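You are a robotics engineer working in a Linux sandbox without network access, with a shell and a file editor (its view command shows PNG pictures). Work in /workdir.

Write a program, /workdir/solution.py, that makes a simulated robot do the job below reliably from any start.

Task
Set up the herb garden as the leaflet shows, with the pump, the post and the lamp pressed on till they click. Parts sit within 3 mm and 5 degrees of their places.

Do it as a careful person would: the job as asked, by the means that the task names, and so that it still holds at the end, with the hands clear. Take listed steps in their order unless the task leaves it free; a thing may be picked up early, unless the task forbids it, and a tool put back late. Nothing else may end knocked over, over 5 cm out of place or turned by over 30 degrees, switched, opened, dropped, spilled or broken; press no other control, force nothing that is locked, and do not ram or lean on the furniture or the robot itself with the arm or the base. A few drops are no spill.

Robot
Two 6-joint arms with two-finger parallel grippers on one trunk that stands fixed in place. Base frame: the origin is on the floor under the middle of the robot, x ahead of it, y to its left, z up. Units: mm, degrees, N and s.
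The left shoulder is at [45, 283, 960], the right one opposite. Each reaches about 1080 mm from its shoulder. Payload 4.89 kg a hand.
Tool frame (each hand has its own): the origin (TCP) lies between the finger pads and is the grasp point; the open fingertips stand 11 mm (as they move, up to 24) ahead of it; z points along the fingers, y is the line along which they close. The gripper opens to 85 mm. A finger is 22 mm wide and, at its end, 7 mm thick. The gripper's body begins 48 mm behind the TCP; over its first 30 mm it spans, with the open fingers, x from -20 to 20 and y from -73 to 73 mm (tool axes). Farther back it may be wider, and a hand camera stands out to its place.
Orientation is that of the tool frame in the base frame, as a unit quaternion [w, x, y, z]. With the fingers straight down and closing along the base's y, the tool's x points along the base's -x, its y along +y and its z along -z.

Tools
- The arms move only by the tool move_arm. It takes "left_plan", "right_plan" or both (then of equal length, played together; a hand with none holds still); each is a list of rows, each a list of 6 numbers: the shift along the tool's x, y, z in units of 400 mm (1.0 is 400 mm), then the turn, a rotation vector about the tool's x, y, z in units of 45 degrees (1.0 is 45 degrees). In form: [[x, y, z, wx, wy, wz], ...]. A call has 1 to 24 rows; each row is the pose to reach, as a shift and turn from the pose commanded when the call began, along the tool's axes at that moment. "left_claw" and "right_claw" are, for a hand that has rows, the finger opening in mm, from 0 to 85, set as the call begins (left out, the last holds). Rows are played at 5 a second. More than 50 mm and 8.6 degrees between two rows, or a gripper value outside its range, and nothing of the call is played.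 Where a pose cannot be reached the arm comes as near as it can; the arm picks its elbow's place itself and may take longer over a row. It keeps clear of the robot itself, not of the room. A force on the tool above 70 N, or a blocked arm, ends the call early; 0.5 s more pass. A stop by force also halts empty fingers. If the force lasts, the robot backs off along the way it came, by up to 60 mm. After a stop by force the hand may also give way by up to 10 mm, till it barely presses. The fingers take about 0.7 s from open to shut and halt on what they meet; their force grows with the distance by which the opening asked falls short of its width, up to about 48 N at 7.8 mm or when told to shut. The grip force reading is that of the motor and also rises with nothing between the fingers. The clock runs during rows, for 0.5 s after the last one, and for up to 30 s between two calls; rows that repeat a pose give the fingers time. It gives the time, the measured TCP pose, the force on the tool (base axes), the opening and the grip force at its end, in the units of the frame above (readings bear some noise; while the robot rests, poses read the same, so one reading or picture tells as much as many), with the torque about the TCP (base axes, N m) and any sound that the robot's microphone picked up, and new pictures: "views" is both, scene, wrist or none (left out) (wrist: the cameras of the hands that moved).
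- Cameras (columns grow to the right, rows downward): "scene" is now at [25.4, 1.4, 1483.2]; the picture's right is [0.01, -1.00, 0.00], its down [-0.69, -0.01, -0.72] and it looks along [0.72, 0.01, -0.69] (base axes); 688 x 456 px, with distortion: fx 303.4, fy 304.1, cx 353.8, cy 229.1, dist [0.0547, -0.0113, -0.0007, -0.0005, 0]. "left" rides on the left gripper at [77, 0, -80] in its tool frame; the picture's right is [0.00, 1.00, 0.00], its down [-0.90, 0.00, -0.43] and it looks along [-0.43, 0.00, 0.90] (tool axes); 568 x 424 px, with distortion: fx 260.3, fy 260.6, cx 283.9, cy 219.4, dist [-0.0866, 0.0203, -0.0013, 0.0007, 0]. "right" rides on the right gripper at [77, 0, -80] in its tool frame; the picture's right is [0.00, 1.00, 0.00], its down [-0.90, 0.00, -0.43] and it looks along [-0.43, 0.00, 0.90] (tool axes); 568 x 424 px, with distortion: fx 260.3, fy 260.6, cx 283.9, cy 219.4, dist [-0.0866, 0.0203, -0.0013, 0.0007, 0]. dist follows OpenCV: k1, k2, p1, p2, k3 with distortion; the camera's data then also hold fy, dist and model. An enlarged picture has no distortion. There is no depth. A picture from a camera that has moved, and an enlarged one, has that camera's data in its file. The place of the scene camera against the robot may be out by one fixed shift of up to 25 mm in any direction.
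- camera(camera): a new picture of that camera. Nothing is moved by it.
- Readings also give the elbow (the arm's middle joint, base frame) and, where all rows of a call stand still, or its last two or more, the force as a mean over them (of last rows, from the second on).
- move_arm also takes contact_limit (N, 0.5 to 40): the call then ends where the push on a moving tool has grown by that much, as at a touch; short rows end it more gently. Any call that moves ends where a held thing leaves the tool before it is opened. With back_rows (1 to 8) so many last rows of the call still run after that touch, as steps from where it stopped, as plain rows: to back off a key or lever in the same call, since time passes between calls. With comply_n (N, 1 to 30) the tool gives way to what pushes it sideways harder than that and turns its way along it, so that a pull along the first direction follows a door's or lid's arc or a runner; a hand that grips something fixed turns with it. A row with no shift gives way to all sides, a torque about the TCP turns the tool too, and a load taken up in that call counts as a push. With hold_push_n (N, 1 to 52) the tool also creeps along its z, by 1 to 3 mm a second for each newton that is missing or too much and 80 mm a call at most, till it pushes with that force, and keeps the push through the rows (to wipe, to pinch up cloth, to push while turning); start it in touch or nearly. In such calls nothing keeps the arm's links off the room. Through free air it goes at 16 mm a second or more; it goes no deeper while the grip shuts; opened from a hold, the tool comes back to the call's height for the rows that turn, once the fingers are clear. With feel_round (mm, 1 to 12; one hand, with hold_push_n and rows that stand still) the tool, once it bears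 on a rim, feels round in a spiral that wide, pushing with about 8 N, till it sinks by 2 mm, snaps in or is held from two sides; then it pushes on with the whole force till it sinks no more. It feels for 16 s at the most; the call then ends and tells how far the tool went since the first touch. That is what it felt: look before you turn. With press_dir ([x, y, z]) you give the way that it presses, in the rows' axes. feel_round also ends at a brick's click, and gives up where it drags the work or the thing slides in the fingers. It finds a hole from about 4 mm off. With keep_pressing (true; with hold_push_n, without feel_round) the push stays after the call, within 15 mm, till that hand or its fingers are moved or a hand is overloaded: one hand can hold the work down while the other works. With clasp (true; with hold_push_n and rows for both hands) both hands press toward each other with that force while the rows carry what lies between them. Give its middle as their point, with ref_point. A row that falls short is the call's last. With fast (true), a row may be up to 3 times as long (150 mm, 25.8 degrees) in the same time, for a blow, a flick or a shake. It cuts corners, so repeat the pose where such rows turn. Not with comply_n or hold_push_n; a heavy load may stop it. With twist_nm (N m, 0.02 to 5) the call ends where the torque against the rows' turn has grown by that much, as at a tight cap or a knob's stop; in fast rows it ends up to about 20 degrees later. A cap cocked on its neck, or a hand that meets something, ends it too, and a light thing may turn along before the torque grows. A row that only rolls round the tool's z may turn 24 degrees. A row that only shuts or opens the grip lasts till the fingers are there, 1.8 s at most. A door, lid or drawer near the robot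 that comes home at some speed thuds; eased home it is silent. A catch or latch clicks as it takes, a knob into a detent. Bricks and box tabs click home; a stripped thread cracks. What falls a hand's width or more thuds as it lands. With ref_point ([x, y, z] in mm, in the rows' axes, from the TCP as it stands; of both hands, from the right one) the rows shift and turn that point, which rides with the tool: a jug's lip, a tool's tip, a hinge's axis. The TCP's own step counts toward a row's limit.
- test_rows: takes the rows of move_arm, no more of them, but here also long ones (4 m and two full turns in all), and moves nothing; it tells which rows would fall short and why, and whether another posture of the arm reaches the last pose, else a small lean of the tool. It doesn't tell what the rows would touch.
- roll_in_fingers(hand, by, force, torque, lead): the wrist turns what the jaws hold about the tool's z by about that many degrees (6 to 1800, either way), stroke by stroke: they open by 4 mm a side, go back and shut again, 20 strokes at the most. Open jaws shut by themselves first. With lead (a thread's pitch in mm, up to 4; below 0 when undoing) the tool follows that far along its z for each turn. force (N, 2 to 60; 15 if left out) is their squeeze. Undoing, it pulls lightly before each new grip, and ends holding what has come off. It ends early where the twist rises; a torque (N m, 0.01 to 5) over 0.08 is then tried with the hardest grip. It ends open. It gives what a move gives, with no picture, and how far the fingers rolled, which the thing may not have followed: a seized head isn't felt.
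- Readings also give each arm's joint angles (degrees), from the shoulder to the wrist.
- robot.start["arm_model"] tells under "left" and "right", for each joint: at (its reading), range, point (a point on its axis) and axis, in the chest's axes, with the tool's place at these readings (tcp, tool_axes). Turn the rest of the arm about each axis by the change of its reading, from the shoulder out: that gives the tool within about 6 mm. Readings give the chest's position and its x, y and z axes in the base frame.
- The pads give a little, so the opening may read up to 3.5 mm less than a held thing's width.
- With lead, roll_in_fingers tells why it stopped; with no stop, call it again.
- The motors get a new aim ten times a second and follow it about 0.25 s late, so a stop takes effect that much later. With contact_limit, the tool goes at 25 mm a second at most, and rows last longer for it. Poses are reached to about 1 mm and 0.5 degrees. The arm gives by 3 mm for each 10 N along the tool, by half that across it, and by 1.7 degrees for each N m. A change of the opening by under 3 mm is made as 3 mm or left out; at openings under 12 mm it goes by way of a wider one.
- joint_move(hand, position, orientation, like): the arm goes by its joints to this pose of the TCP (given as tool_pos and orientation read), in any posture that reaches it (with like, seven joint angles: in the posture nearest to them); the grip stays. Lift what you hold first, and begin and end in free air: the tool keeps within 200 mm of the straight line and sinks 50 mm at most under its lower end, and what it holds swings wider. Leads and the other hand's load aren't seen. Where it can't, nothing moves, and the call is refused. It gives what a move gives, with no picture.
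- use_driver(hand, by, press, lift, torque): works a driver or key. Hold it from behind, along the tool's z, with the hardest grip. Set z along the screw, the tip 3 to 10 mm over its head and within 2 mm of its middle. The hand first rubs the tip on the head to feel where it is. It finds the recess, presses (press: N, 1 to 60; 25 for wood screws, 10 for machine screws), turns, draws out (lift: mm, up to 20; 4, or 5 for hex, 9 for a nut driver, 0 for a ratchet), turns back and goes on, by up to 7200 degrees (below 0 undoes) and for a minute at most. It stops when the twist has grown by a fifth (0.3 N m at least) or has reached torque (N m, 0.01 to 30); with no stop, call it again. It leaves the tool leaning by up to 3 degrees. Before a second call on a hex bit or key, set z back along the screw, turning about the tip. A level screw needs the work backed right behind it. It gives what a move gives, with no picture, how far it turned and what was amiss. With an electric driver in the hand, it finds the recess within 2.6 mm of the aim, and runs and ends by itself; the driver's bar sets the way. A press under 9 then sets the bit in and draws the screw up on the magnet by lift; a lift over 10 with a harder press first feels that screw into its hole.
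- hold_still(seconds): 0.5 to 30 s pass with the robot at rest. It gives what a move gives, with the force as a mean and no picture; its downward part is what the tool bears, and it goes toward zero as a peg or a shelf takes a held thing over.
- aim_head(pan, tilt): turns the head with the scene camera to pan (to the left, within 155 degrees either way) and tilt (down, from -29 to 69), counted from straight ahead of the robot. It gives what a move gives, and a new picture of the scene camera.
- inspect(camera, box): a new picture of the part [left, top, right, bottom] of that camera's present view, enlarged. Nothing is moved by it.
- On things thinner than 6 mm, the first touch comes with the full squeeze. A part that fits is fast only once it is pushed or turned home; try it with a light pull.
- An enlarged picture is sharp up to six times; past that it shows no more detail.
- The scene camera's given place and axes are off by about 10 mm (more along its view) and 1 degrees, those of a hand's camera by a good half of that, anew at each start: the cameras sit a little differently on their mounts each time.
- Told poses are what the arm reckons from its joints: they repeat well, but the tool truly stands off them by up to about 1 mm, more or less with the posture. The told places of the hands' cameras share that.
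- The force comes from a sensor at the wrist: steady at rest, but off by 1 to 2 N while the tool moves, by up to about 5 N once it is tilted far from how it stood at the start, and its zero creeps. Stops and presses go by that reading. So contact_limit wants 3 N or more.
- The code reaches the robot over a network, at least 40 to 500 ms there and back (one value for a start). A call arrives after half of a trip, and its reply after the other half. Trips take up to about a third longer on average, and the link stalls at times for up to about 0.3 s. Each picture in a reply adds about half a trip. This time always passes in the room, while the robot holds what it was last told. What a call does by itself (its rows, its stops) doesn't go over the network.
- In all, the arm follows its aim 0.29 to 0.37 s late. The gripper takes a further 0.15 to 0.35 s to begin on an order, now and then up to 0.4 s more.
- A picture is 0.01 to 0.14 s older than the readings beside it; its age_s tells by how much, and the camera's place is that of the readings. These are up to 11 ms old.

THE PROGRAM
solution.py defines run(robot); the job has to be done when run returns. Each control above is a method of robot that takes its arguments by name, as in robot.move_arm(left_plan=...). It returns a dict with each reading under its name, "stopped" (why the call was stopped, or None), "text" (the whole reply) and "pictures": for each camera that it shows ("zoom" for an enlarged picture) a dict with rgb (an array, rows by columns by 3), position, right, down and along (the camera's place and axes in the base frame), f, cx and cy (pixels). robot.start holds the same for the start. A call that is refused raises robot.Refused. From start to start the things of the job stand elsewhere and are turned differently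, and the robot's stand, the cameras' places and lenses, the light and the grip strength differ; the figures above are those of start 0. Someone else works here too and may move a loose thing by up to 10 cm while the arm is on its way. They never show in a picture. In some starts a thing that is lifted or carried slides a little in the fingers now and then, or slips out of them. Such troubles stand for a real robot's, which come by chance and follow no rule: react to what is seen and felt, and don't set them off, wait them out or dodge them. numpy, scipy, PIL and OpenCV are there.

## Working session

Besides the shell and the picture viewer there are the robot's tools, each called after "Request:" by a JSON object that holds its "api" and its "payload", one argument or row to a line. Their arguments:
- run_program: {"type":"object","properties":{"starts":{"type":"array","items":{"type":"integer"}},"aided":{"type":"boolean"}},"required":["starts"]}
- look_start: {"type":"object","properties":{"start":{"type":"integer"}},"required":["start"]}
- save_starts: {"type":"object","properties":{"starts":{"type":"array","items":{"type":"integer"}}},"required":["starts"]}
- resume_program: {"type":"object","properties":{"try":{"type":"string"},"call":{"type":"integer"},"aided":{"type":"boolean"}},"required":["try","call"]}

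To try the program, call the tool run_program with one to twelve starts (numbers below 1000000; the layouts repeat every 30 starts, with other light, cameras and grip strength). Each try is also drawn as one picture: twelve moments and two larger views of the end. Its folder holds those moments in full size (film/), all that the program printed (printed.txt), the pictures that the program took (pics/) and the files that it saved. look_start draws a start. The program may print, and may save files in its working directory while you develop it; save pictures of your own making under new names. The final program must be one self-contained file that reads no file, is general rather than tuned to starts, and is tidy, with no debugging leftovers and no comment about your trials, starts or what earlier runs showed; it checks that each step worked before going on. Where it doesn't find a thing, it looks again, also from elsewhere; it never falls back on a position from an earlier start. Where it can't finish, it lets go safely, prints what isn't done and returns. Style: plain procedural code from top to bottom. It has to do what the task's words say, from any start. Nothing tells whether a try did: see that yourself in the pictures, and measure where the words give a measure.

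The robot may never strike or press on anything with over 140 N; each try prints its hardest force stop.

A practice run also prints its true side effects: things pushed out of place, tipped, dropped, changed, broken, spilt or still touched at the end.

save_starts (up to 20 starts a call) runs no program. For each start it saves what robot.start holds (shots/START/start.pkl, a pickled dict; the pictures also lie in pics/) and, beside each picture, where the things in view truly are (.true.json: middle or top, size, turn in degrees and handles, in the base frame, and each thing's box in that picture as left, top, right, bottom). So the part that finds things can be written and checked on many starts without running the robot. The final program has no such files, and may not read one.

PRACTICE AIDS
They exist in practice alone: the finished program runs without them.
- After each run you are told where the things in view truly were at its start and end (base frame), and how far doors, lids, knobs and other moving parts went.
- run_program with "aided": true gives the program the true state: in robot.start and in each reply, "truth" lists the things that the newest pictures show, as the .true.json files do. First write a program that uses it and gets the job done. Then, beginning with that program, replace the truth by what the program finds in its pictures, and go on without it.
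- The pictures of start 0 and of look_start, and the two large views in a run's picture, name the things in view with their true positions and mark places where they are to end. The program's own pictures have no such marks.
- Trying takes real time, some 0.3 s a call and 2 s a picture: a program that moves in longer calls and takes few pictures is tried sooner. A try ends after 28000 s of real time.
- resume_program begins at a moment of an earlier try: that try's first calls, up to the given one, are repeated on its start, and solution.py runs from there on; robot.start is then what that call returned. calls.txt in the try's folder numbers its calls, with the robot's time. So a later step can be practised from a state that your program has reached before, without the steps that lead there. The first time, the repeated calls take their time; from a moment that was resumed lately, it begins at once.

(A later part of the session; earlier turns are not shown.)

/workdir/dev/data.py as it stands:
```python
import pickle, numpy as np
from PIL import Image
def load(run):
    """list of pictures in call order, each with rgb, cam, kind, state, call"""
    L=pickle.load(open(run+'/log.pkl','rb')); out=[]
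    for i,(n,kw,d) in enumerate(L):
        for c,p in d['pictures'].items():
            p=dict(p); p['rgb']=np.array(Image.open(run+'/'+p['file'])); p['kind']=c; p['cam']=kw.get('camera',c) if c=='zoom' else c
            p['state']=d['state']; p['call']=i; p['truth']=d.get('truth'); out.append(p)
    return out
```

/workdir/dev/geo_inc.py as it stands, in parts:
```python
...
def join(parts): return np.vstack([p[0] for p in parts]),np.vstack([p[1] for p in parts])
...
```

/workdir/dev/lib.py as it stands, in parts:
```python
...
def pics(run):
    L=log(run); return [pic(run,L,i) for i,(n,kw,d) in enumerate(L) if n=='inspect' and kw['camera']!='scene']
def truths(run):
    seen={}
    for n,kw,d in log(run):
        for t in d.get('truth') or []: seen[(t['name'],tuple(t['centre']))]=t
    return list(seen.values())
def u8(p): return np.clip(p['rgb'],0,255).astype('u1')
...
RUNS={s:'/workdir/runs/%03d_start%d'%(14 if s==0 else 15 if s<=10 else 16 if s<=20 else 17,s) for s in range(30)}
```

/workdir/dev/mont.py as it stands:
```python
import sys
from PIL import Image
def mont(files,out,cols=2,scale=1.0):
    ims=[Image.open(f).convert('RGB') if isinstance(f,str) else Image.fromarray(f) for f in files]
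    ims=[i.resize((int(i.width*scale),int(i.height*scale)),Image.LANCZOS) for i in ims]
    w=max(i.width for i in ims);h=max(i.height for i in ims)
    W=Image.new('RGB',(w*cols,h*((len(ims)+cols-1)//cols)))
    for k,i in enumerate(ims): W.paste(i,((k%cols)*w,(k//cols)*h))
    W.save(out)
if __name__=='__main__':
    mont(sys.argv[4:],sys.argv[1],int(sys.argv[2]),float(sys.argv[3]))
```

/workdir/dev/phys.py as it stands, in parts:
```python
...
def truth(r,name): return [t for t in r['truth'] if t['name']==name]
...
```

```bash
cd /workdir; cat src/a_base.py src/b_camera.py
```

```text
"""Set up the herb garden in the leaflet's order: pump, deck, baskets, plugs, domes, cap, post, lamp.

Lengths are in mm and angles in degrees. A pose is a 4 x 4 matrix in the base frame.
"""
import cv2
import numpy as np
from numpy.linalg import inv, norm
from scipy import ndimage
from scipy.spatial.transform import Rotation

SIDE = {'left': 1, 'right': -1}
OTHER = {'left': 'right', 'right': 'left'}
UP = np.array([0., 0., 1.])
TABLE = 730.

NOW = {}        # the robot and its latest readings
MOUNT = {}      # hand -> pose of its camera in its tool frame
LOAD = {}       # hand -> balls (x, y, z, radius; tool frame) that cover what it carries
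WORLD = {}      # name -> pose of a large thing
PARTS = []      # the small round parts: kind, pose, and whether they are fitted


# ---------------------------------------------------------------- geometry

def pose(point, axes=np.eye(3)):
    T = np.eye(4)
    T[:3, :3], T[:3, 3] = axes, point
    return T


def shift(x, y, z):
    return pose((x, y, z))


def turn(axis, angle):
    return pose(0, Rotation.from_euler(axis, angle, degrees=True).as_matrix())


def flat(point, yaw):
    return pose(point) @ turn('z', yaw)


def apply(T, points):
    return np.asarray(points, float) @ T[:3, :3].T + T[:3, 3]


def unit(v):
    return v / (norm(v, axis=-1, keepdims=True) + 1e-12)


def angle_between(a, b):
    return np.degrees(np.arccos(np.clip((unit(a) * unit(b)).sum(-1), -1, 1)))


def yaw_of(T):
    return np.degrees(np.arctan2(T[1, 0], T[0, 0]))


def difference(A, B):
    """Distance and angle between two poses."""
    return norm(A[:3, 3] - B[:3, 3]), np.degrees(Rotation.from_matrix(A[:3, :3].T @ B[:3, :3]).magnitude())


def grid(*axes):
    return np.stack(np.meshgrid(*axes, indexing='ij'), -1).reshape(-1, len(axes)).astype(float)


def pointing_down(yaw, lean=0):
    """Tool orientation with the fingers down; with yaw 0 a positive lean points them ahead."""
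    return turn('z', yaw) @ turn('y', 180 - lean)


def solid(T, centre, half, radius=0):
    """An obstacle: a box in the frame T, grown by radius in x and y."""
    return inv(T @ pose(centre)), np.array(half, float), radius


def gaps(points, solids):
    """Distance from each point to the nearest solid."""
    best = np.full(points.shape[:-1], 500.)
    for T, half, radius in solids:
        x, y, z = np.moveaxis(np.abs(apply(T, points)) - half, -1, 0)
        side = np.hypot(np.maximum(x, 0), np.maximum(y, 0)) + np.minimum(np.maximum(x, y), 0) - radius
        best = np.minimum(best, np.hypot(np.maximum(side, 0), np.maximum(z, 0)) + np.minimum(np.maximum(side, z), 0))
    return best


# ---------------------------------------------------------------- arm and gripper model

def fingertip(opening):
    """How far the fingertips stand ahead of the TCP."""
    return np.sqrt(57.5 ** 2 - (opening / 2 - 5.5) ** 2) - 33


def gripper_balls(opening):
    tip, y = fingertip(opening), opening / 2
    finger = [(x, y + dy, tip - 2, 2) for x in (-8.5, -3, 3, 8.5) for dy in (2, 5)]
    finger += [(x, y + 3.5, tip - dz, 3.5) for x in (-7.5, 7.5) for dz in (9, 17, 27)]
    finger += [(x, y + 9.5, tip - dz, 4) for x in (-4, 4) for dz in (16, 25, 34)]
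    finger += [(x, y + 14, tip - 50, 13) for x in (-5, 5)] + [(0, y / 2 + 38, tip - 70, 19), (0, 40, -72, 25)]
    balls = np.array(finger)
    body = [(0, 0, -72, 28), (0, 0, -105, 44), (0, 0, -145, 46), (80, 0, -92, 34), (55, 0, -115, 25), (-48, 0, -92, 28)]
    return np.vstack([balls, balls * [1, -1, 1, 1], body])


def arm_model(hand, points, fingers):
    """For TCP points and finger directions: wrist axis, how far the arm could stretch yet, and link centres."""
    side = SIDE[hand]
    base = np.array([60., 420. * side, 960.])
    wrist = points - 242 * fingers
    d = wrist - base
    swing = np.arctan2(d[:, 1], d[:, 0]) + side * np.arcsin(np.minimum(134 / norm(d[:, :2], axis=1), 1))
    ahead = np.c_[np.cos(swing), np.sin(swing), 0 * swing]
    across = np.cross(UP, ahead)
    axis = unit(np.cross(fingers, across))
    cuff = wrist - 100 * axis + side * 134 * across
    length = norm(cuff - base, axis=1)
    rise = np.arctan2(cuff[:, 2] - base[2], ((cuff - base) * ahead).sum(1))
    rise += np.arccos(np.clip((425 ** 2 + length ** 2 - 392 ** 2) / (850 * length), -1, 1))
    elbow = base + 425 * (np.cos(rise)[:, None] * ahead + np.sin(rise)[:, None] * UP)
    links = [wrist + 50 * fingers, wrist, wrist - 50 * axis, wrist - 100 * axis, cuff - side * 67 * across]
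    links += [cuff + k * (elbow - cuff) for k in (0, .15, .3, .5, .75, 1)]
    spare = np.minimum(805 - length, length - 250)
    spare = np.minimum(spare, 500 * (.88 - np.abs((fingers * across).sum(1))))
    return axis, spare, np.stack(links, 1)


def wrist_spin(hand, poses):
    axis = arm_model(hand, poses[:, :3, 3], poses[:, :3, 2])[0]
    return np.degrees(np.arctan2(-(axis * poses[:, :3, 1]).sum(1), -(axis * poses[:, :3, 0]).sum(1)))


def spun(hand, points, fingers, spins):
    """Tool poses from TCP points, finger directions and angles of the last joint."""
    back = -arm_model(hand, points, fingers)[0]
    angle = np.radians(spins)[:, None]
    x = np.cos(angle) * back - np.sin(angle) * np.cross(fingers, back)
    poses = np.tile(np.eye(4), (len(points), 1, 1))
    poses[:, :3] = np.stack([x, np.cross(fingers, x), fingers, points], 2)
    return poses


def reachable(hand, poses, reserve=0, spin_limit=168):
    spare = arm_model(hand, poses[:, :3, 3], poses[:, :3, 2])[1]
    return (spare >= reserve) & (np.abs(wrist_spin(hand, poses)) <= spin_limit)


def clearance(hand, poses, balls, solids):
    """Least distance of the balls (tool frame) and of the arm from the solids, for each tool pose."""
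    points = np.einsum('nij,kj->nki', poses[:, :3, :3], balls[:, :3]) + poses[:, None, :3, 3]
    links = arm_model(hand, poses[:, :3, 3], poses[:, :3, 2])[2]
    radii = np.r_[balls[:, 3], np.full(links.shape[1], 60)]
    return (gaps(np.concatenate([points, links], 1), solids) - radii).min(1)


# ---------------------------------------------------------------- motion

def act(control, **arguments):
    reply = getattr(NOW['robot'], control)(**arguments)
    NOW.update(reply)
    if reply.get('heard'):
        NOW['sounds'].append(str(reply['heard']))
    return reply


def tool(hand):
    w, x, y, z = NOW[hand + '_orientation']
    return pose(NOW[hand + '_tool_pos'], Rotation.from_quat([x, y, z, w]).as_matrix())


def opening(hand):
    return float(np.clip(NOW[hand + '_opening'], 0, 85))


def play(hand, poses, grip=None, **options):
    """Move through closely spaced poses. Returns why it stopped early, or None."""
    if grip is not None:
        options[hand + '_claw'] = float(np.clip(grip, 0, 85))
    for k in range(0, len(poses), 20):
        steps = inv(tool(hand)) @ np.array(poses[k:k + 20])
        rows = np.c_[steps[:, :3, 3] / 400, Rotation.from_matrix(steps[:, :3, :3]).as_rotvec(degrees=True) / 45]
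        stopped = act('move_arm', **{hand + '_plan': rows.tolist()}, **options)['stopped']
        if stopped:
            return stopped
    return None


def slide(hand, goal, step=25, **options):
    """Move in a straight line."""
    start = tool(hand)
    distance, angle = difference(start, goal)
    count = int(max(distance / step, angle / 6)) + 1
    spin = Rotation.from_matrix(start[:3, :3].T @ goal[:3, :3]).as_rotvec()
    poses = [pose(start[:3, 3] + k * (goal - start)[:3, 3], start[:3, :3] @ Rotation.from_rotvec(k * spin).as_matrix())
             for k in np.arange(1, count + 1) / count]
    return play(hand, poses + [goal], **options)


def set_grip(hand, width):
    return act('move_arm', **{hand + '_plan': [[0] * 6] * 3, hand + '_claw': float(np.clip(width, 0, 85))})


def path_through(hand, stops):
    """Rows between stops (point, finger direction, wrist spin), so that the wrist never passes its end."""
    poses = []
    for first, second in zip(stops, stops[1:]):
        if np.abs(first - second).max() < 1e-6:
            continue
        fine = first + np.linspace(0, 1, 41)[:, None] * (second - first)
        T = spun(hand, fine[:, :3], unit(fine[:, 3:6]), fine[:, 6])
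        turns = np.degrees(Rotation.from_matrix(np.swapaxes(T[:-1, :3, :3], 1, 2) @ T[1:, :3, :3]).magnitude())
        effort = np.r_[0, np.cumsum(np.maximum(norm(np.diff(fine[:, :3], axis=0), axis=1) / 38, turns / 7.5))]
        share = np.interp(np.linspace(0, effort[-1], int(effort[-1]) + 2)[1:], effort, np.linspace(0, 1, 41))
        rows = first + np.r_[share, 1][:, None] * (second - first)
        poses.extend(spun(hand, rows[:, :3], unit(rows[:, 3:6]), rows[:, 6]))
    return np.array(poses)


def withdrawn(hand, stop, height, pull):
    """A stop raised to height and drawn toward the shoulder, by pull or as far as reach demands."""
    inward = unit(np.array([60, 420 * SIDE[hand], stop[2]]) - stop[:3])
    points = stop[:3] + max(height - stop[2], 0) * UP + np.arange(pull, 500, 10)[:, None] * inward
    spare = arm_model(hand, points, np.tile(stop[3:6], (len(points), 1)))[1]
    return np.r_[points[np.argmax(spare >= 0)], stop[3:]]


def route(hand, goal, width):
    """A clear path to goal, high over all loose things."""
    ends = np.array([tool(hand), goal])
    first, last = np.c_[ends[:, :3, 3], ends[:, :3, 2], wrist_spin(hand, ends)]
    balls = np.vstack([gripper_balls(width), gripper_balls(opening(hand)), LOAD.get(hand, np.empty((0, 4)))])
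    solids = obstacles(hand) + [solid(np.eye(4), (0, 0, TABLE), (3000, 3000, 85))]
    room = clearance(hand, ends, balls, solids)
    best, best_path = -np.inf, None
    for height, pull in [(0, 0)] + [(h, p) for p in (0, 120, 250) for h in (0, 980, 1060, 1140, 1220)]:
        vias = [withdrawn(hand, stop, max(height, first[2], last[2]), pull) for stop in (first, last)]
        path = path_through(hand, [first] + vias * (best_path is not None) + [last])
        wanted = (room + .2 * norm(path[:, None, :3, 3] - ends[:, :3, 3], axis=2)).min(1).clip(max=25)
        margin = (clearance(hand, path, balls, solids) - wanted).min()
        margin -= 100 * (~reachable(hand, path, -6, 175)).any()
        if margin > best:
            best, best_path = margin, path
        if best > -2:
            break
    if best < -18:
        raise RuntimeError('the %s hand finds no clear way' % hand)
    return best_path


def travel(hand, goal, grip=None):
    """Go to a pose through free air. Returns False if the way was cut short by losing the load."""
    for _ in range(3):
        distance, angle = difference(tool(hand), goal)
        if distance < 12 and angle < 3:
            if distance > 1.5 or angle > .6 or grip is not None:
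                slide(hand, goal, grip=grip)
            return
        play(hand, route(hand, goal, opening(hand) if grip is None else grip), grip)
        grip = None
    raise RuntimeError('the %s hand does not get to where it should be' % hand)


def park(hand, grip=None):
    travel(hand, shift(490, 340 * SIDE[hand], 1090) @ pointing_down(0), grip)


# ---------------------------------------------------------------- cameras and edge fitting

DRAWN_MOUNT = shift(77, 0, -80) @ turn('y', -25.5) @ turn('z', 90)
FREE, FIXED = 50, .001


def camera(picture):
    return picture['tool'] @ MOUNT[picture['hand']]


def project(picture, points):
    d = apply(inv(camera(picture)), points)
    return (d[..., :2] / np.maximum(d[..., 2:], 1) * picture['f'] + picture['centre']).astype('f4')


def sample(image, pixels):
    """Image values at any array of pixel positions; NaN outside the image."""
    rows = pixels.reshape(-1, 2)
    padded = np.resize(rows, (len(rows) // 1024 + 1, 1024, 2)).astype('f4')
    values = cv2.remap(image, padded, None, cv2.INTER_LINEAR, borderValue=(np.nan,) * 4)
    return values.reshape((-1,) + image.shape[2:])[:len(rows)].reshape(pixels.shape[:-1] + image.shape[2:])


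def prepared(hand, shot):
    told = pose(shot['position'], np.c_[shot['right'], shot['down'], shot['along']])
    rgb = shot['rgb'].astype('f4')
    return {'hand': hand, 'tool': told @ inv(DRAWN_MOUNT), 'f': shot['f'], 'centre': np.array([shot['cx'], shot['cy']]),
            'rgb': rgb, 'soft': cv2.GaussianBlur(np.sqrt(rgb + 4), (0, 0), .8)}


def snap(hand, target, span):
    """An enlarged picture from a hand's camera that covers span mm around the target."""
    lens = NOW['robot'].start['pictures'][hand]
    size = np.array(lens['rgb'].shape[1::-1], float)
    d = apply(inv(tool(hand) @ MOUNT[hand]), target)
    half = size / 2 * np.clip(span / d[2] * lens['f'] / size[0], 1 / 6, 1)
    middle = np.clip(d[:2] / d[2] * lens['f'] + [lens['cx'], lens['cy']], half, size - half)
    box = [int(round(v)) for v in np.r_[middle - half, middle + half]]
    return prepared(hand, act('inspect', camera=hand, box=box)['pictures']['zoom'])


def aimed(target, distance, orientation):
    """The tool pose from which the camera sees the target clear of the fingers."""
    seen = apply(DRAWN_MOUNT @ turn('x', 12), (0, 0, distance))
    return pose(target) @ orientation @ pose(-seen)


def look(hand, target, distance, span, count, earlier=()):
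    """Pictures of a target from reachable, unobstructed viewpoints that differ from each other and earlier ones."""
    leans = [np.eye(4)] + [turn('z', a) @ turn('y', b) @ turn('z', -a) for a in range(0, 360, 45) for b in (14, 28, 42)]
    poses = np.array([aimed(target, distance * k, lean @ pointing_down(yaw))
                      for k in (1, 1.3) for lean in leans for yaw in range(0, 360, 30)])
    poses = poses[reachable(hand, poses, 5, 150)]
    solids = obstacles(hand)
    poses = poses[clearance(hand, poses, gripper_balls(85), solids + [solid(np.eye(4), (0, 0, TABLE), (3000, 3000, 85))]) > 15]
    if not len(poses):
        return []
    eyes = (poses @ DRAWN_MOUNT)[:, :3, 3]
    sight = gaps(target + unit(eyes - target)[:, None] * np.arange(60, 200, 15)[:, None], solids).min(1)
    merit = np.minimum(sight, 25) - .05 * norm(eyes - target, axis=1) - np.maximum(angle_between(eyes - target, UP) - 28, 0)
    pictures = []
    for _ in range(count):
        novelty = np.full(len(poses), 55.)
        for other in list(earlier) + pictures:
            apart = angle_between(eyes - target, camera(other)[:3, 3] - target)
            novelty = np.minimum(novelty, apart + .2 * angle_between(poses[:, :3, 0], other['tool'][:3, 0]))
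        spins = wrist_spin(hand, np.vstack([poses, [tool(hand)]]))
        effort = .03 * np.abs(spins[:-1] - spins[-1]) + .01 * norm(poses[:, :3, 3] - tool(hand)[:3, 3], axis=1)
        travel(hand, poses[np.argmax(merit + novelty - effort)], 85)
        pictures.append(snap(hand, target, span))
    return pictures
```

```bash
cd /workdir; cat dev/lib.py dev/rec.py dev/c1.py dev/geo.py
```

```text
import sys,glob,pickle,os,time; sys.path.insert(0,'/workdir/dev')
from PIL import Image
from mont import mont
for f in sorted(glob.glob('/workdir/src/*.py')): exec(compile(open(f).read(),f,'exec'))
np.set_printoptions(precision=2,suppress=True,linewidth=170)
def log(run):
    out=[]
    with open(run+'/log.pkl','rb') as f:
        while True:
            try: out.append(pickle.load(f))
            except EOFError: return out
def pic(run,L,i):
    n,kw,d=L[i]; p=dict(d['pictures']['zoom']); p['rgb']=np.array(Image.open(run+'/'+p['file']))
    q=prepared(kw['camera'],p); q['call']=i; q['state']=d['state']; return q
def pics(run):
    L=log(run); return [pic(run,L,i) for i,(n,kw,d) in enumerate(L) if n=='inspect' and kw['camera']!='scene']
def truths(run):
    seen={}
    for n,kw,d in log(run):
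        for t in d.get('truth') or []: seen[(t['name'],tuple(t['centre']))]=t
    return list(seen.values())
def u8(p): return np.clip(p['rgb'],0,255).astype('u1')
def dots(im,p,P,col=(255,0,255),k=1):
    for u,v in (project(p,P)+.5)*k-.5:
        if abs(u)<1e4 and abs(v)<1e4: cv2.circle(im,(int(u*8),int(v*8)),5,col,-1,cv2.LINE_AA,3)
    return im
RUNS={s:'/workdir/runs/%03d_start%d'%(14 if s==0 else 15 if s<=10 else 16 if s<=20 else 17,s) for s in range(30)}

import pickle
from PIL import Image
class Rec:
    def __init__(s, robot):
        s.r = robot; s.start = robot.start; s.Refused = robot.Refused; s.log = []; s.last = dict(robot.start)
        s.keep('start', {}, robot.start)
    def keep(s, name, kw, r):
        d = {k: v for k, v in r.items() if k not in('pictures','text')}
        d['pictures'] = {c: {a: b for a, b in p.items() if a != 'rgb'} for c, p in (r.get('pictures') or {}).items()}
        for c, p in (r.get('pictures') or {}).items():
            fn = f'p{len(s.log):03d}_{c}.png'; d['pictures'][c]['file'] = fn
            Image.fromarray(p['rgb']).save(fn, compress_level=1)
        d['state'] = {k: v for k, v in {**s.last, **d}.items() if k.startswith(('left_', 'right_')) or k == 'time'}
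        d['mount'] = {k: v.copy() for k, v in MOUNT.items()}; d['world'] = {k: np.copy(v) for k, v in WORLD.items()}; d['parts'] = [dict(p) for p in PARTS]
        s.log.append((name, kw, d))
        with open('log.pkl', 'ab') as f: pickle.dump(s.log[-1], f)
    def __getattr__(s, name):
        f = getattr(s.r, name)
        def g(**kw):
            r = f(**kw); s.keep(name, kw, r)
            s.last.update({k: v for k, v in r.items() if k != 'pictures'})
            return r
        return g
def obstacles(hand):
    I=np.eye(4)
    return [solid(I,(885,-280,830),(35,65,105)),solid(I,(1200,0,850),(190,400,170)),solid(I,(0,-1570,900),(560,1000,500))]
def run(robot):
    rb=Rec(robot); NOW.update(robot.start,robot=rb,sounds=[])
    for h in SIDE: MOUNT[h]=DRAWN_MOUNT
    t=[t for t in robot.start['truth'] if t['name']=='garden tank'][0]; c=apply(flat([*t['centre'][:2],825],t['yaw']),(0,-14,0))
    park('left')
    for h,mid,views in(('right',(810,-255,750),[(0,12,470),(65,5,460),(0,-6,430),(-65,5,460)]),('left',(800,370,750),[(0,12,450),(60,5,430),(-60,5,430)])):
        travel(h,shift(660,130*SIDE[h],1040)@pointing_down(0,-14),85); snap(h,apply(tool(h),(0,0,-5)),150)
        for k,(yaw,lean,d) in enumerate(views):
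            travel(h,aimed(np.array(mid),d,pointing_down(yaw,lean)),85)
            snap(h,mid,1.42*d)
        m=np.array([980,40,830]); travel(h,aimed(m,520,pointing_down(-20*SIDE[h],35))); snap(h,m,800)
        look(h,c,300,420,3)
        park(h)
    for h in SIDE:
        travel(h,shift(400,330*SIDE[h],1090)@pointing_down(0,-50)); rb.camera(camera=h)
    for pan,tilt in((0,7),(-62,25),(-45,7),(65,30)):
        rb.aim_head(pan=pan,tilt=tilt)
import sys; sys.path.insert(0,'/workdir/dev')
from data import *; import cv2
from scipy.optimize import least_squares
from scipy.spatial.transform import Rotation as Rot
from mont import mont
np.set_printoptions(precision=2,suppress=True,linewidth=160)
def cam(p,x):
    A=np.c_[p['right'],p['down'],p['along']]
    return p['position']+A@x[:3], A@Rot.from_rotvec(x[3:6],degrees=True).as_matrix()
def proj(p,x,P):
    c,A=cam(p,x); d=(np.asarray(P,float)-c)@A; k=1+(x[6]/100 if len(x)>6 else 0)
    return d[...,:2]/d[...,2:]*p['f']*k+[p['cx'],p['cy']]+(x[7:9]*p['f']/260 if len(x)>7 else 0)
def plane_view(p,x,O,U,V,w,h,res=4,grid=10):
    """picture resampled on the plane O+uU+vV, u right in -w..w, v up in -h..h"""
    u,v=np.meshgrid(np.arange(-w*res,w*res+1)/res,-np.arange(-h*res,h*res+1)/res)
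    uv=proj(p,x,np.array(O,float)+u[...,None]*np.array(U,float)+v[...,None]*np.array(V,float)).astype('f4')
    im=cv2.remap(p['rgb'],uv[...,0],uv[...,1],cv2.INTER_CUBIC)
    if grid:
        o=im.copy()
        for a in range(-(w//grid)*grid,w+1,grid):
            cv2.line(o,((a+w)*res,0),((a+w)*res,2*h*res),(255,0,255) if a==0 else (0,255,255),1); cv2.putText(im,str(a),((a+w)*res+1,10),0,.35,(255,0,0))
        for a in range(-(h//grid)*grid,h+1,grid):
            cv2.line(o,(0,(h-a)*res),(2*w*res,(h-a)*res),(255,0,255) if a==0 else (0,255,255),1); cv2.putText(im,str(a),(0,(h-a)*res-1),0,.35,(255,0,0))
        im=(0.7*im+0.3*o).astype('u1')
    return im
def circle(c,r,n=32):
    a=np.arange(n)*2*np.pi/n; d=np.c_[np.cos(a),np.sin(a),0*a]
    return np.array(c)+r*d, np.c_[-d[:,1],d[:,0],0*a]
def seg(a,b,step=5):
    a,b=np.array(a,float),np.array(b,float); L=np.linalg.norm(b-a); n=step if step<0 and False else (-step if step<0 else max(2,int(L/step))); t=(np.arange(n)[:,None]+.5)/n
    return a+(b-a)*t, np.tile((b-a)/L,(n,1))
def join(parts): return np.vstack([p[0] for p in parts]),np.vstack([p[1] for p in parts])
def place(m,p,R): return m[0]@R.T+p, m[1]@R.T
def Rz(a): return Rot.from_euler('z',a,degrees=True).as_matrix()
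def edges(p,x,P,T,w):
    if 'g' not in p: p['g']=cv2.GaussianBlur(np.sqrt(p['rgb'].astype('f4')+4),(0,0),.8)
    uv=proj(p,x,P); t=proj(p,x,P+T*.1)-uv; t/=np.linalg.norm(t,axis=1)[:,None]+1e-9; n=np.c_[t[:,1],-t[:,0]]
    s=np.arange(-np.ceil(w)-1,np.ceil(w)+1.01,.5)
    pr=0
    for k in(-1.5,0,1.5):
        q=(uv[:,None]+k*t[:,None]+s[None,:,None]*n[:,None]).astype('f4'); pr=pr+cv2.remap(p['g'],q[...,0],q[...,1],cv2.INTER_LINEAR,borderMode=cv2.BORDER_REPLICATE)/3
    g=np.linalg.norm(pr[:,2:]-pr[:,:-2],axis=2); s=s[1:-1]
    peak=(g[:,1:-1]>=g[:,2:])&(g[:,1:-1]>=g[:,:-2])
    sc=g[:,1:-1]*peak*np.exp(-.5*(s[1:-1]/w)**2); i=sc.argmax(1)+1; r=np.arange(len(i))
    a,b,c=g[r,i-1],g[r,i],g[r,i+1]; off=s[i]+.25*(a-c)/np.minimum(a-2*b+c,-1e-6)
    H,W=p['rgb'].shape[:2]
    ok=(sc.max(1)>.12)&(uv[:,0]>w+2)&(uv[:,0]<W-w-3)&(uv[:,1]>w+2)&(uv[:,1]<H-w-3)
    return uv+n*off[:,None],n,ok*np.minimum(b,.6)/.6
def fit(P,model,x,ws=(8,4,2,1.5),prior=None,verbose=True):
    """model(x,p)->(camx,points,tangents)"""
    x=np.array(x,float); x0=x.copy()
    for w in ws:
        E=[edges(p,*model(x,p),w) for p in P]
        def f(x):
            r=[]
            for p,(e,n,k) in zip(P,E):
                c,Q,_=model(x,p); r.append((((proj(p,c,Q)-e)*n).sum(1)*k)[k>0])
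            return np.concatenate(r+[(x-x0)*(1e-3 if prior is None else prior)])
        x=least_squares(f,x,loss='cauchy',f_scale=w/4,max_nfev=12).x
    r=f(x)
    if verbose: print('n',len(r),'med',np.median(abs(r)).round(3),end=' ')
    return x
def draw(p,c,P,k=2,col=(255,0,255),im=None):
    if im is None: im=cv2.resize(p['rgb'],None,fx=k,fy=k,interpolation=cv2.INTER_CUBIC)
    for u,v in (proj(p,c,P)+.5)*k-.5:
        if abs(u)<1e4 and abs(v)<1e4: cv2.circle(im,(int(u*8),int(v*8)),6,col,-1,cv2.LINE_AA,3)
    return im
def rrect(a,b,r,z=0,step=5):
    parts=[seg([-a+r,s*b,z],[a-r,s*b,z],step) for s in(1,-1)]+[seg([s*a,-b+r,z],[s*a,b-r,z],step) for s in(1,-1)]
    if r>3:
        P,T=circle([0,0,z],r,20); parts.append((P+np.sign(P-[0,0,z]+1e-6)*[a-r,b-r,0],T))
    return join(parts)
def ray(p,x,uv):
    c,A=cam(p,x); d=A@[(uv[0]-p['cx'])/p['f'],(uv[1]-p['cy'])/p['f'],1]; return c,d/np.linalg.norm(d)
def tri(obs):
    M=0;b=0
    for p,x,uv in obs:
        c,d=ray(p,x,uv); N=np.eye(3)-np.outer(d,d); M=M+N; b=b+N@c
    return np.linalg.solve(M,b)
def onz(p,x,uv,z):
    c,d=ray(p,x,uv); return c+d*(z-c[2])/d[2]
CR=np.array([7.89,3.2,-0.31,-0.3,0.64,0.07]); CL=np.array([4.15,-12.5,0,-0.76,0.01,-0.53])
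def revolve(prof,p,a,c,n=28):
    """visible outline and crease points of a turned shape; prof = [(r,z)...] bottom to top"""
    prof=np.array(prof,float); a=a/np.linalg.norm(a); d=c-p; h=d@a; e=d-h*a; L=np.linalg.norm(e); e/=L; s=np.cross(a,e); parts=[]
    t=np.arange(n)*2*np.pi/n; rad=np.outer(np.cos(t),e)+np.outer(np.sin(t),s)
    for r,z in prof: parts.append((p+z*a+r*rad,np.cross(a,rad)))
    for (r0,z0),(r1,z1) in zip(prof,prof[1:]):
        k=(r1-r0)/max(z1-z0,1e-3); cs=np.clip((r0+k*(h-z0))/L,-1,1)
        for sg in(1,-1):
            q=cs*e+sg*np.sqrt(1-cs*cs)*s; parts.append(seg(p+z0*a+r0*q,p+z1*a+r1*q+1e-6,-6))
    P,T=join(parts)
    ry=c-P; ry/=np.linalg.norm(ry,axis=1)[:,None]; Q=(P-p)[:,None]+ry[:,None]*np.r_[.5,1,2:70:2][None,:,None]
    z=Q@a; r=np.linalg.norm(Q-z[...,None]*a,axis=2)
    hid=(r<np.interp(z,prof[:,1],prof[:,0],left=0,right=0)-.15).any(1)
    return P,T,hid
```

```bash
cd /workdir; cat dev/mont.py; ls runs/014_start0 | head -50; rm -f v/a.png; python3 - <<'E'
exec(open('/workdir/dev/lib.py').read())
P=pics(RUNS[2])
print([p['rgb'].shape for p in P][:3],[round(p['f']) for p in P])
ims=[cv2.resize(u8(P[i]),(568,424),interpolation=cv2.INTER_AREA) for i in (0,1,2,5,6,10)]
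Image.fromarray(np.vstack([np.hstack(ims[:3]),np.hstack(ims[3:])])).save('v/a.png')
for t in truths(RUNS[2]): print(t['name'],t['centre'],t.get('yaw'),t.get('tilt'),[k for k in t if k not in('name','centre','yaw','tilt','box')])
E
```

```text
import sys
from PIL import Image
def mont(files,out,cols=2,scale=1.0):
    ims=[Image.open(f).convert('RGB') if isinstance(f,str) else Image.fromarray(f) for f in files]
    ims=[i.resize((int(i.width*scale),int(i.height*scale)),Image.LANCZOS) for i in ims]
    w=max(i.width for i in ims);h=max(i.height for i in ims)
    W=Image.new('RGB',(w*cols,h*((len(ims)+cols-1)//cols)))
    for k,i in enumerate(ims): W.paste(i,((k%cols)*w,(k//cols)*h))
    W.save(out)
if __name__=='__main__':
    mont(sys.argv[4:],sys.argv[1],int(sys.argv[2]),float(sys.argv[3]))
calls.txt
film
film.png
log.pkl
p000_left.png
p000_right.png
p000_scene.png
p003_zoom.png
p005_zoom.png
p007_zoom.png
p009_zoom.png
p011_zoom.png
p013_zoom.png
p015_zoom.png
p018_zoom.png
p021_zoom.png
p024_zoom.png
p026_zoom.png
p028_zoom.png
p030_zoom.png
p032_zoom.png
p034_zoom.png
p036_zoom.png
p039_zoom.png
p043_left.png
p045_right.png
p046_scene.png
p047_scene.png
p048_scene.png
p049_scene.png
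pics
printed.txt
solution.py
[(421, 568, 3), (421, 568, 3), (421, 568, 3)] [350, 363, 363, 362, 361, 332, 366, 367, 369, 350, 360, 362, 362, 332, 367, 368, 367]
garden tank [770.0, 14.0, 777.0] 8.0 0 ['size', 'foot_top_z']
planting deck [708.0, 363.0, 756.0] -90.0 0 ['size', 'foot_top_z']
green pod basket [633.0, -145.0, 759.0] 68.0 0 ['size', 'foot_top_z']
peat plug [753.0, -126.0, 762.0] -2.0 0 ['size', 'foot_top_z']
pod dome [792.0, -172.0, 765.0] -90.0 0 ['size', 'foot_top_z']
green pod basket [675.0, -280.0, 764.0] -90.0 0 ['size', 'foot_top_z']
peat plug [730.0, -226.0, 767.0] -90.0 0 ['size', 'foot_top_z']
pod dome [792.0, -226.0, 765.0] -90.0 0 ['size', 'foot_top_z']
green pod basket [608.0, -371.0, 759.0] 18.0 0 ['size', 'foot_top_z']
peat plug [730.0, -280.0, 767.0] -90.0 0 ['size', 'foot_top_z']
pod dome [792.0, -280.0, 765.0] -90.0 0 ['size', 'foot_top_z']
yellow pod basket [624.0, -217.0, 759.0] 125.0 0 ['size', 'foot_top_z']
peat plug [952.0, -245.0, 762.0] 42.0 0 ['size', 'foot_top_z']
pod dome [792.0, -334.0, 765.0] -90.0 0 ['size', 'foot_top_z']
yellow pod basket [661.0, -451.0, 759.0] 121.0 0 ['size', 'foot_top_z']
peat plug [730.0, -388.0, 767.0] -90.0 0 ['size', 'foot_top_z']
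filler stopper [930.0, -135.0, 744.0] 84.0 0 ['size', 'foot_top_z']
water pump [884.0, -331.0, 765.0] -108.0 88 ['size', 'foot_top_z']
lamp post [860.0, -280.0, 835.0] -90.0 0 ['size', 'foot_top_z']
lamp hood [888.0, 335.0, 747.0] 95.0 15 ['size', 'foot_top_z']
pod dome [792.0, -388.0, 765.0] -90.0 0 ['size', 'foot_top_z']
```

View /workdir/v/a.png

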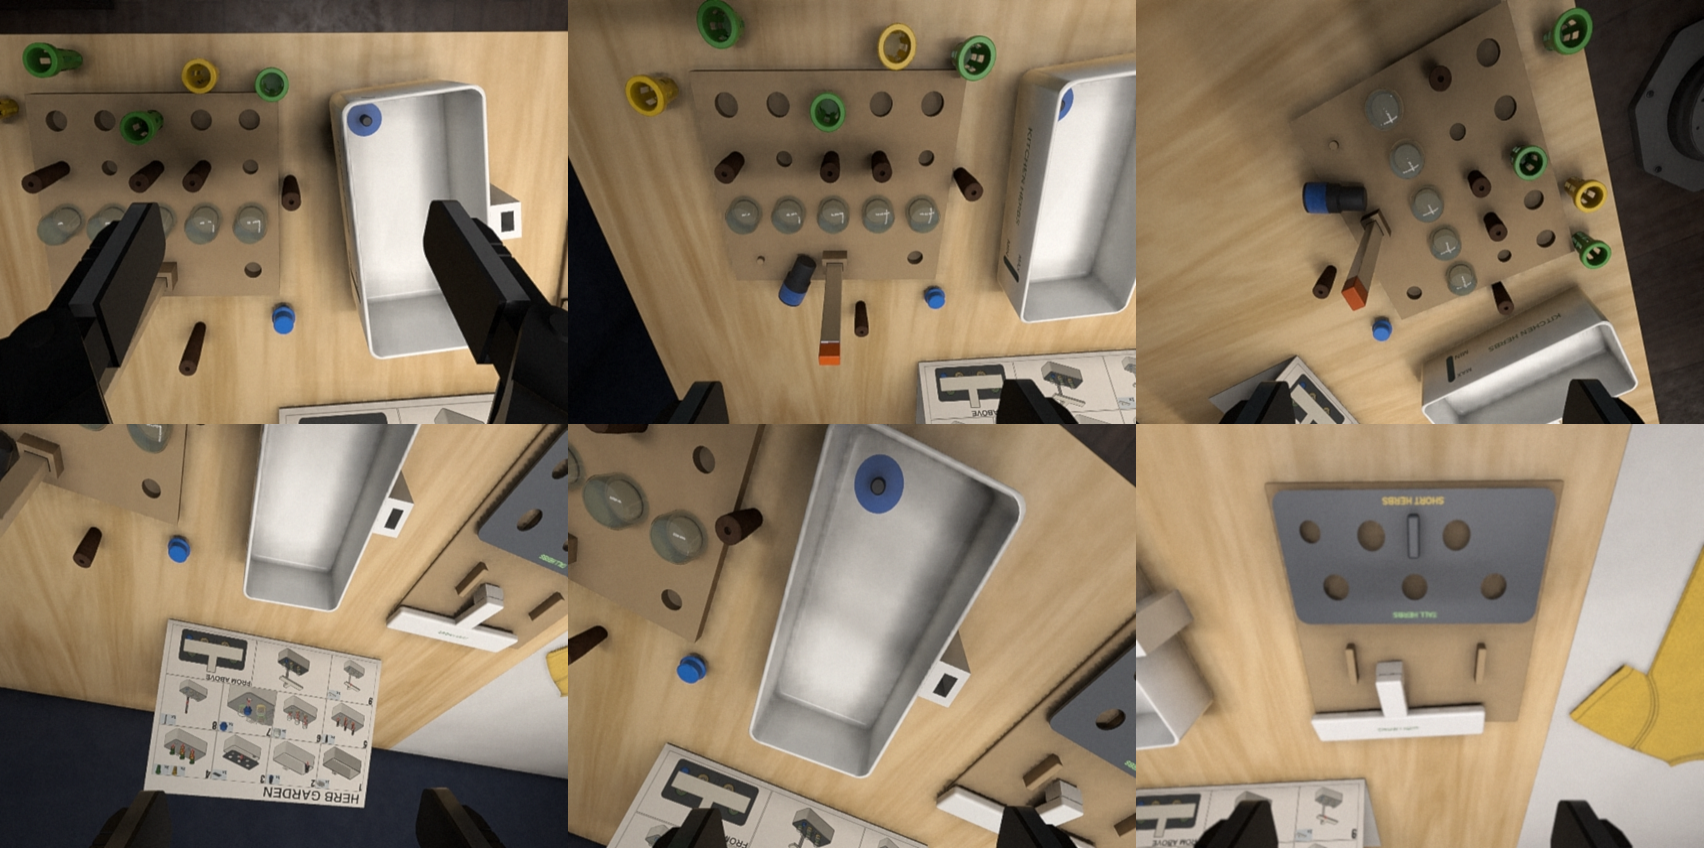

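```bash
cd /workdir; python3 - <<'E'
exec(open('/workdir/dev/lib.py').read())
import collections
TR={}
for s in range(30):
    T=truths(RUNS[s]); TR[s]=T
    c=collections.Counter(t['name'] for t in T)
    o=[]
    for t in T:
        n=t['name']
        if n in('water pump','lamp hood','filler stopper','garden tank','planting deck') or (t.get('tilt',0)>3):
            o.append('%s(%d,%d,%d y%d t%d)'%(n.split()[-1][:4],*t['centre'],t.get('yaw',0),t.get('tilt',-1)))
    print(s,len(T),' '.join(sorted(o)))
pickle.dump(TR,open('dev/truth.pkl','wb'))
print(set(t['name'] for T in TR.values() for t in T))
E
```

```text
0 21 deck(694,370,756 y-90 t0) hood(850,437,756 y-83 t9) pump(860,-380,782 y-90 t0) stop(942,-179,744 y49 t0) tank(845,36,777 y75 t0)
1 21 deck(701,362,756 y107 t0) dome(773,-495,747 y10 t180) hood(881,426,756 y-93 t0) pump(948,-348,747 y-14 t90) stop(860,-172,750 y-90 t0) tank(808,33,777 y14 t0)
2 21 deck(708,363,756 y-90 t0) hood(888,335,747 y95 t15) pump(884,-331,765 y-108 t88) stop(930,-135,744 y84 t0) tank(770,14,777 y8 t0)
3 21 deck(689,404,756 y-88 t0) hood(878,383,746 y91 t16) pump(947,-325,747 y-119 t90) stop(940,-97,744 y65 t0) tank(723,79,777 y-175 t0)
4 21 deck(723,266,756 y-76 t0) dome(773,-556,747 y-69 t180) hood(873,303,756 y-76 t0) pump(932,-310,747 y21 t91) stop(938,-207,744 y-74 t0) tank(791,-6,777 y-178 t0)
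5 21 deck(674,349,756 y-90 t0) hood(881,360,747 y116 t15) pump(945,-376,746 y31 t90) stop(860,-172,750 y-90 t0) tank(827,8,777 y7 t0)
6 20 bask(611,-204,743 y67 t82) deck(692,396,756 y-92 t0) hood(854,414,748 y78 t12) stop(928,-166,744 y-117 t0) tank(769,29,777 y-82 t0)
7 21 deck(729,396,756 y-81 t0) hood(899,394,756 y-96 t0) pump(941,-279,747 y15 t90) stop(968,-78,744 y118 t0) tank(764,62,777 y21 t0)
8 21 deck(745,330,756 y-99 t0) dome(1048,-504,750 y-111 t90) hood(935,298,745 y82 t17) pump(943,-393,765 y-59 t90) stop(910,-222,750 y-90 t0) tank(840,2,777 y0 t0)
9 21 deck(729,380,756 y-85 t0) hood(933,425,743 y-85 t7) pump(933,-263,746 y24 t90) stop(956,-106,744 y-132 t0) tank(718,32,777 y127 t0)
10 22 deck(753,435,756 y-93 t0) hood(948,429,752 y-62 t7) pump(997,-256,747 y2 t90) stop(1003,-109,744 y-10 t0) tank(903,104,777 y18 t0)
11 21 deck(685,389,756 y-89 t0) hood(915,356,743 y-89 t7) pump(925,-341,747 y114 t90) stop(936,-120,744 y123 t0) tank(844,24,777 y169 t0)
12 21 deck(739,432,756 y-84 t0) hood(931,489,745 y92 t17) pump(1008,-280,747 y-113 t90) stop(1033,-104,744 y131 t0) tank(815,73,777 y8 t0)
13 20 deck(685,295,756 y-91 t0) hood(887,262,747 y104 t15) pump(889,-375,765 y27 t90) stop(938,-172,744 y-61 t0) tank(742,-24,777 y87 t0)
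14 21 deck(742,307,756 y-84 t0) dome(892,-530,747 y-126 t180) hood(975,402,747 y-20 t8) pump(966,-351,756 y-80 t72) stop(1004,-134,744 y-153 t0) tank(812,54,777 y-177 t0)
15 17 deck(762,396,756 y-86 t0) tank(829,80,777 y-94 t0)
16 22 deck(760,419,756 y-81 t0) hood(940,423,754 y-99 t8) pump(998,-352,747 y56 t90) stop(977,-83,744 y115 t0) tank(896,86,777 y-23 t0)
17 21 deck(719,356,756 y-93 t0) hood(935,338,748 y-176 t12) pump(926,-264,747 y81 t90) stop(948,-137,744 y31 t0) tank(807,37,777 y163 t0)
18 17 deck(736,431,756 y-89 t0) dome(734,-443,747 y105 t180) tank(825,93,777 y35 t0)
19 16 deck(738,446,756 y-95 t0) tank(827,100,777 y17 t0)
20 21 deck(721,341,756 y-90 t0) dome(816,-514,747 y4 t180) dome(979,-241,747 y176 t180) hood(918,298,752 y-92 t4) pump(953,-292,747 y-127 t90) stop(955,-144,744 y102 t0) tank(831,-9,777 y-177 t0)
21 18 deck(739,398,756 y-88 t0) stop(910,-122,750 y-90 t0) tank(857,74,777 y-87 t0)
22 20 deck(745,331,756 y-96 t0) dome(813,-546,748 y-128 t180) hood(910,251,756 y-104 t9) stop(860,-222,750 y-90 t0) tank(836,1,777 y173 t0)
23 22 deck(726,435,756 y-91 t0) dome(887,-1,747 y-163 t180) hood(924,415,747 y111 t15) pump(992,-333,747 y-47 t90) stop(989,-83,744 y-88 t0) tank(803,122,777 y179 t0)
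24 21 deck(756,354,756 y-84 t0) hood(939,420,746 y91 t16) pump(965,-338,757 y31 t115) stop(982,-167,744 y163 t0) tank(879,36,777 y-31 t0)
25 22 deck(708,455,756 y-97 t0) hood(898,438,745 y85 t17) pump(970,-392,747 y139 t90) stop(951,-61,744 y-140 t0) tank(768,98,777 y-166 t0)
26 22 deck(708,437,756 y-93 t0) dome(817,-466,747 y109 t180) hood(862,428,756 y-93 t0) pump(873,-281,764 y-168 t90) stop(944,-58,744 y-51 t0) tank(757,67,777 y176 t0)
27 21 deck(702,356,756 y-91 t0) dome(963,-471,747 y-124 t180) hood(858,315,756 y-85 t0) pump(956,-378,747 y-40 t90) stop(860,-172,750 y-90 t0) tank(829,-11,777 y178 t0)
28 21 deck(768,322,756 y-80 t0) dome(1006,-550,750 y23 t90) hood(942,293,756 y-70 t0) pump(984,-350,747 y37 t90) stop(1001,-197,744 y-121 t0) tank(810,-23,777 y-102 t0)
29 20 deck(702,432,756 y-90 t0) hood(910,446,748 y-123 t5) pump(879,-310,782 y-78 t0) stop(949,-89,744 y50 t0) tank(772,114,777 y176 t0)
{'planting deck', 'pod dome', 'filler stopper', 'top bedroom chest drawer', 'green pod basket', 'garden tank', 'water pump', 'lamp hood', 'lamp post', 'peat plug', 'yellow pod basket'}
```

```bash
cd /workdir; rm -f v/a.png; python3 - <<'E'
exec(open('/workdir/dev/lib.py').read())
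TR=pickle.load(open('dev/truth.pkl','rb'))
import collections
for n in('pod dome','peat plug','green pod basket','yellow pod basket'):
    print(n,collections.Counter((t['centre'][2],t['tilt']) for T in TR.values() for t in T if t['name']==n))
ims=[]
for s in (1,6,8,14,15,18,19,20,21,24,26,28):
    P=pics(RUNS[s]); ims.append(u8(P[1]))
mont(ims,'v/a.png',4,.85)
E
```

```text
pod dome Counter({(765.0, 0): 110, (747.0, 0): 21, (747.0, 180): 9, (750.0, 90): 2, (748.0, 180): 1})
peat plug Counter({(767.0, 0): 85, (762.0, 0): 65})
green pod basket Counter({(764.0, 0): 52, (759.0, 0): 37, (743.0, 82): 1})
yellow pod basket Counter({(759.0, 0): 39, (764.0, 0): 21})
```

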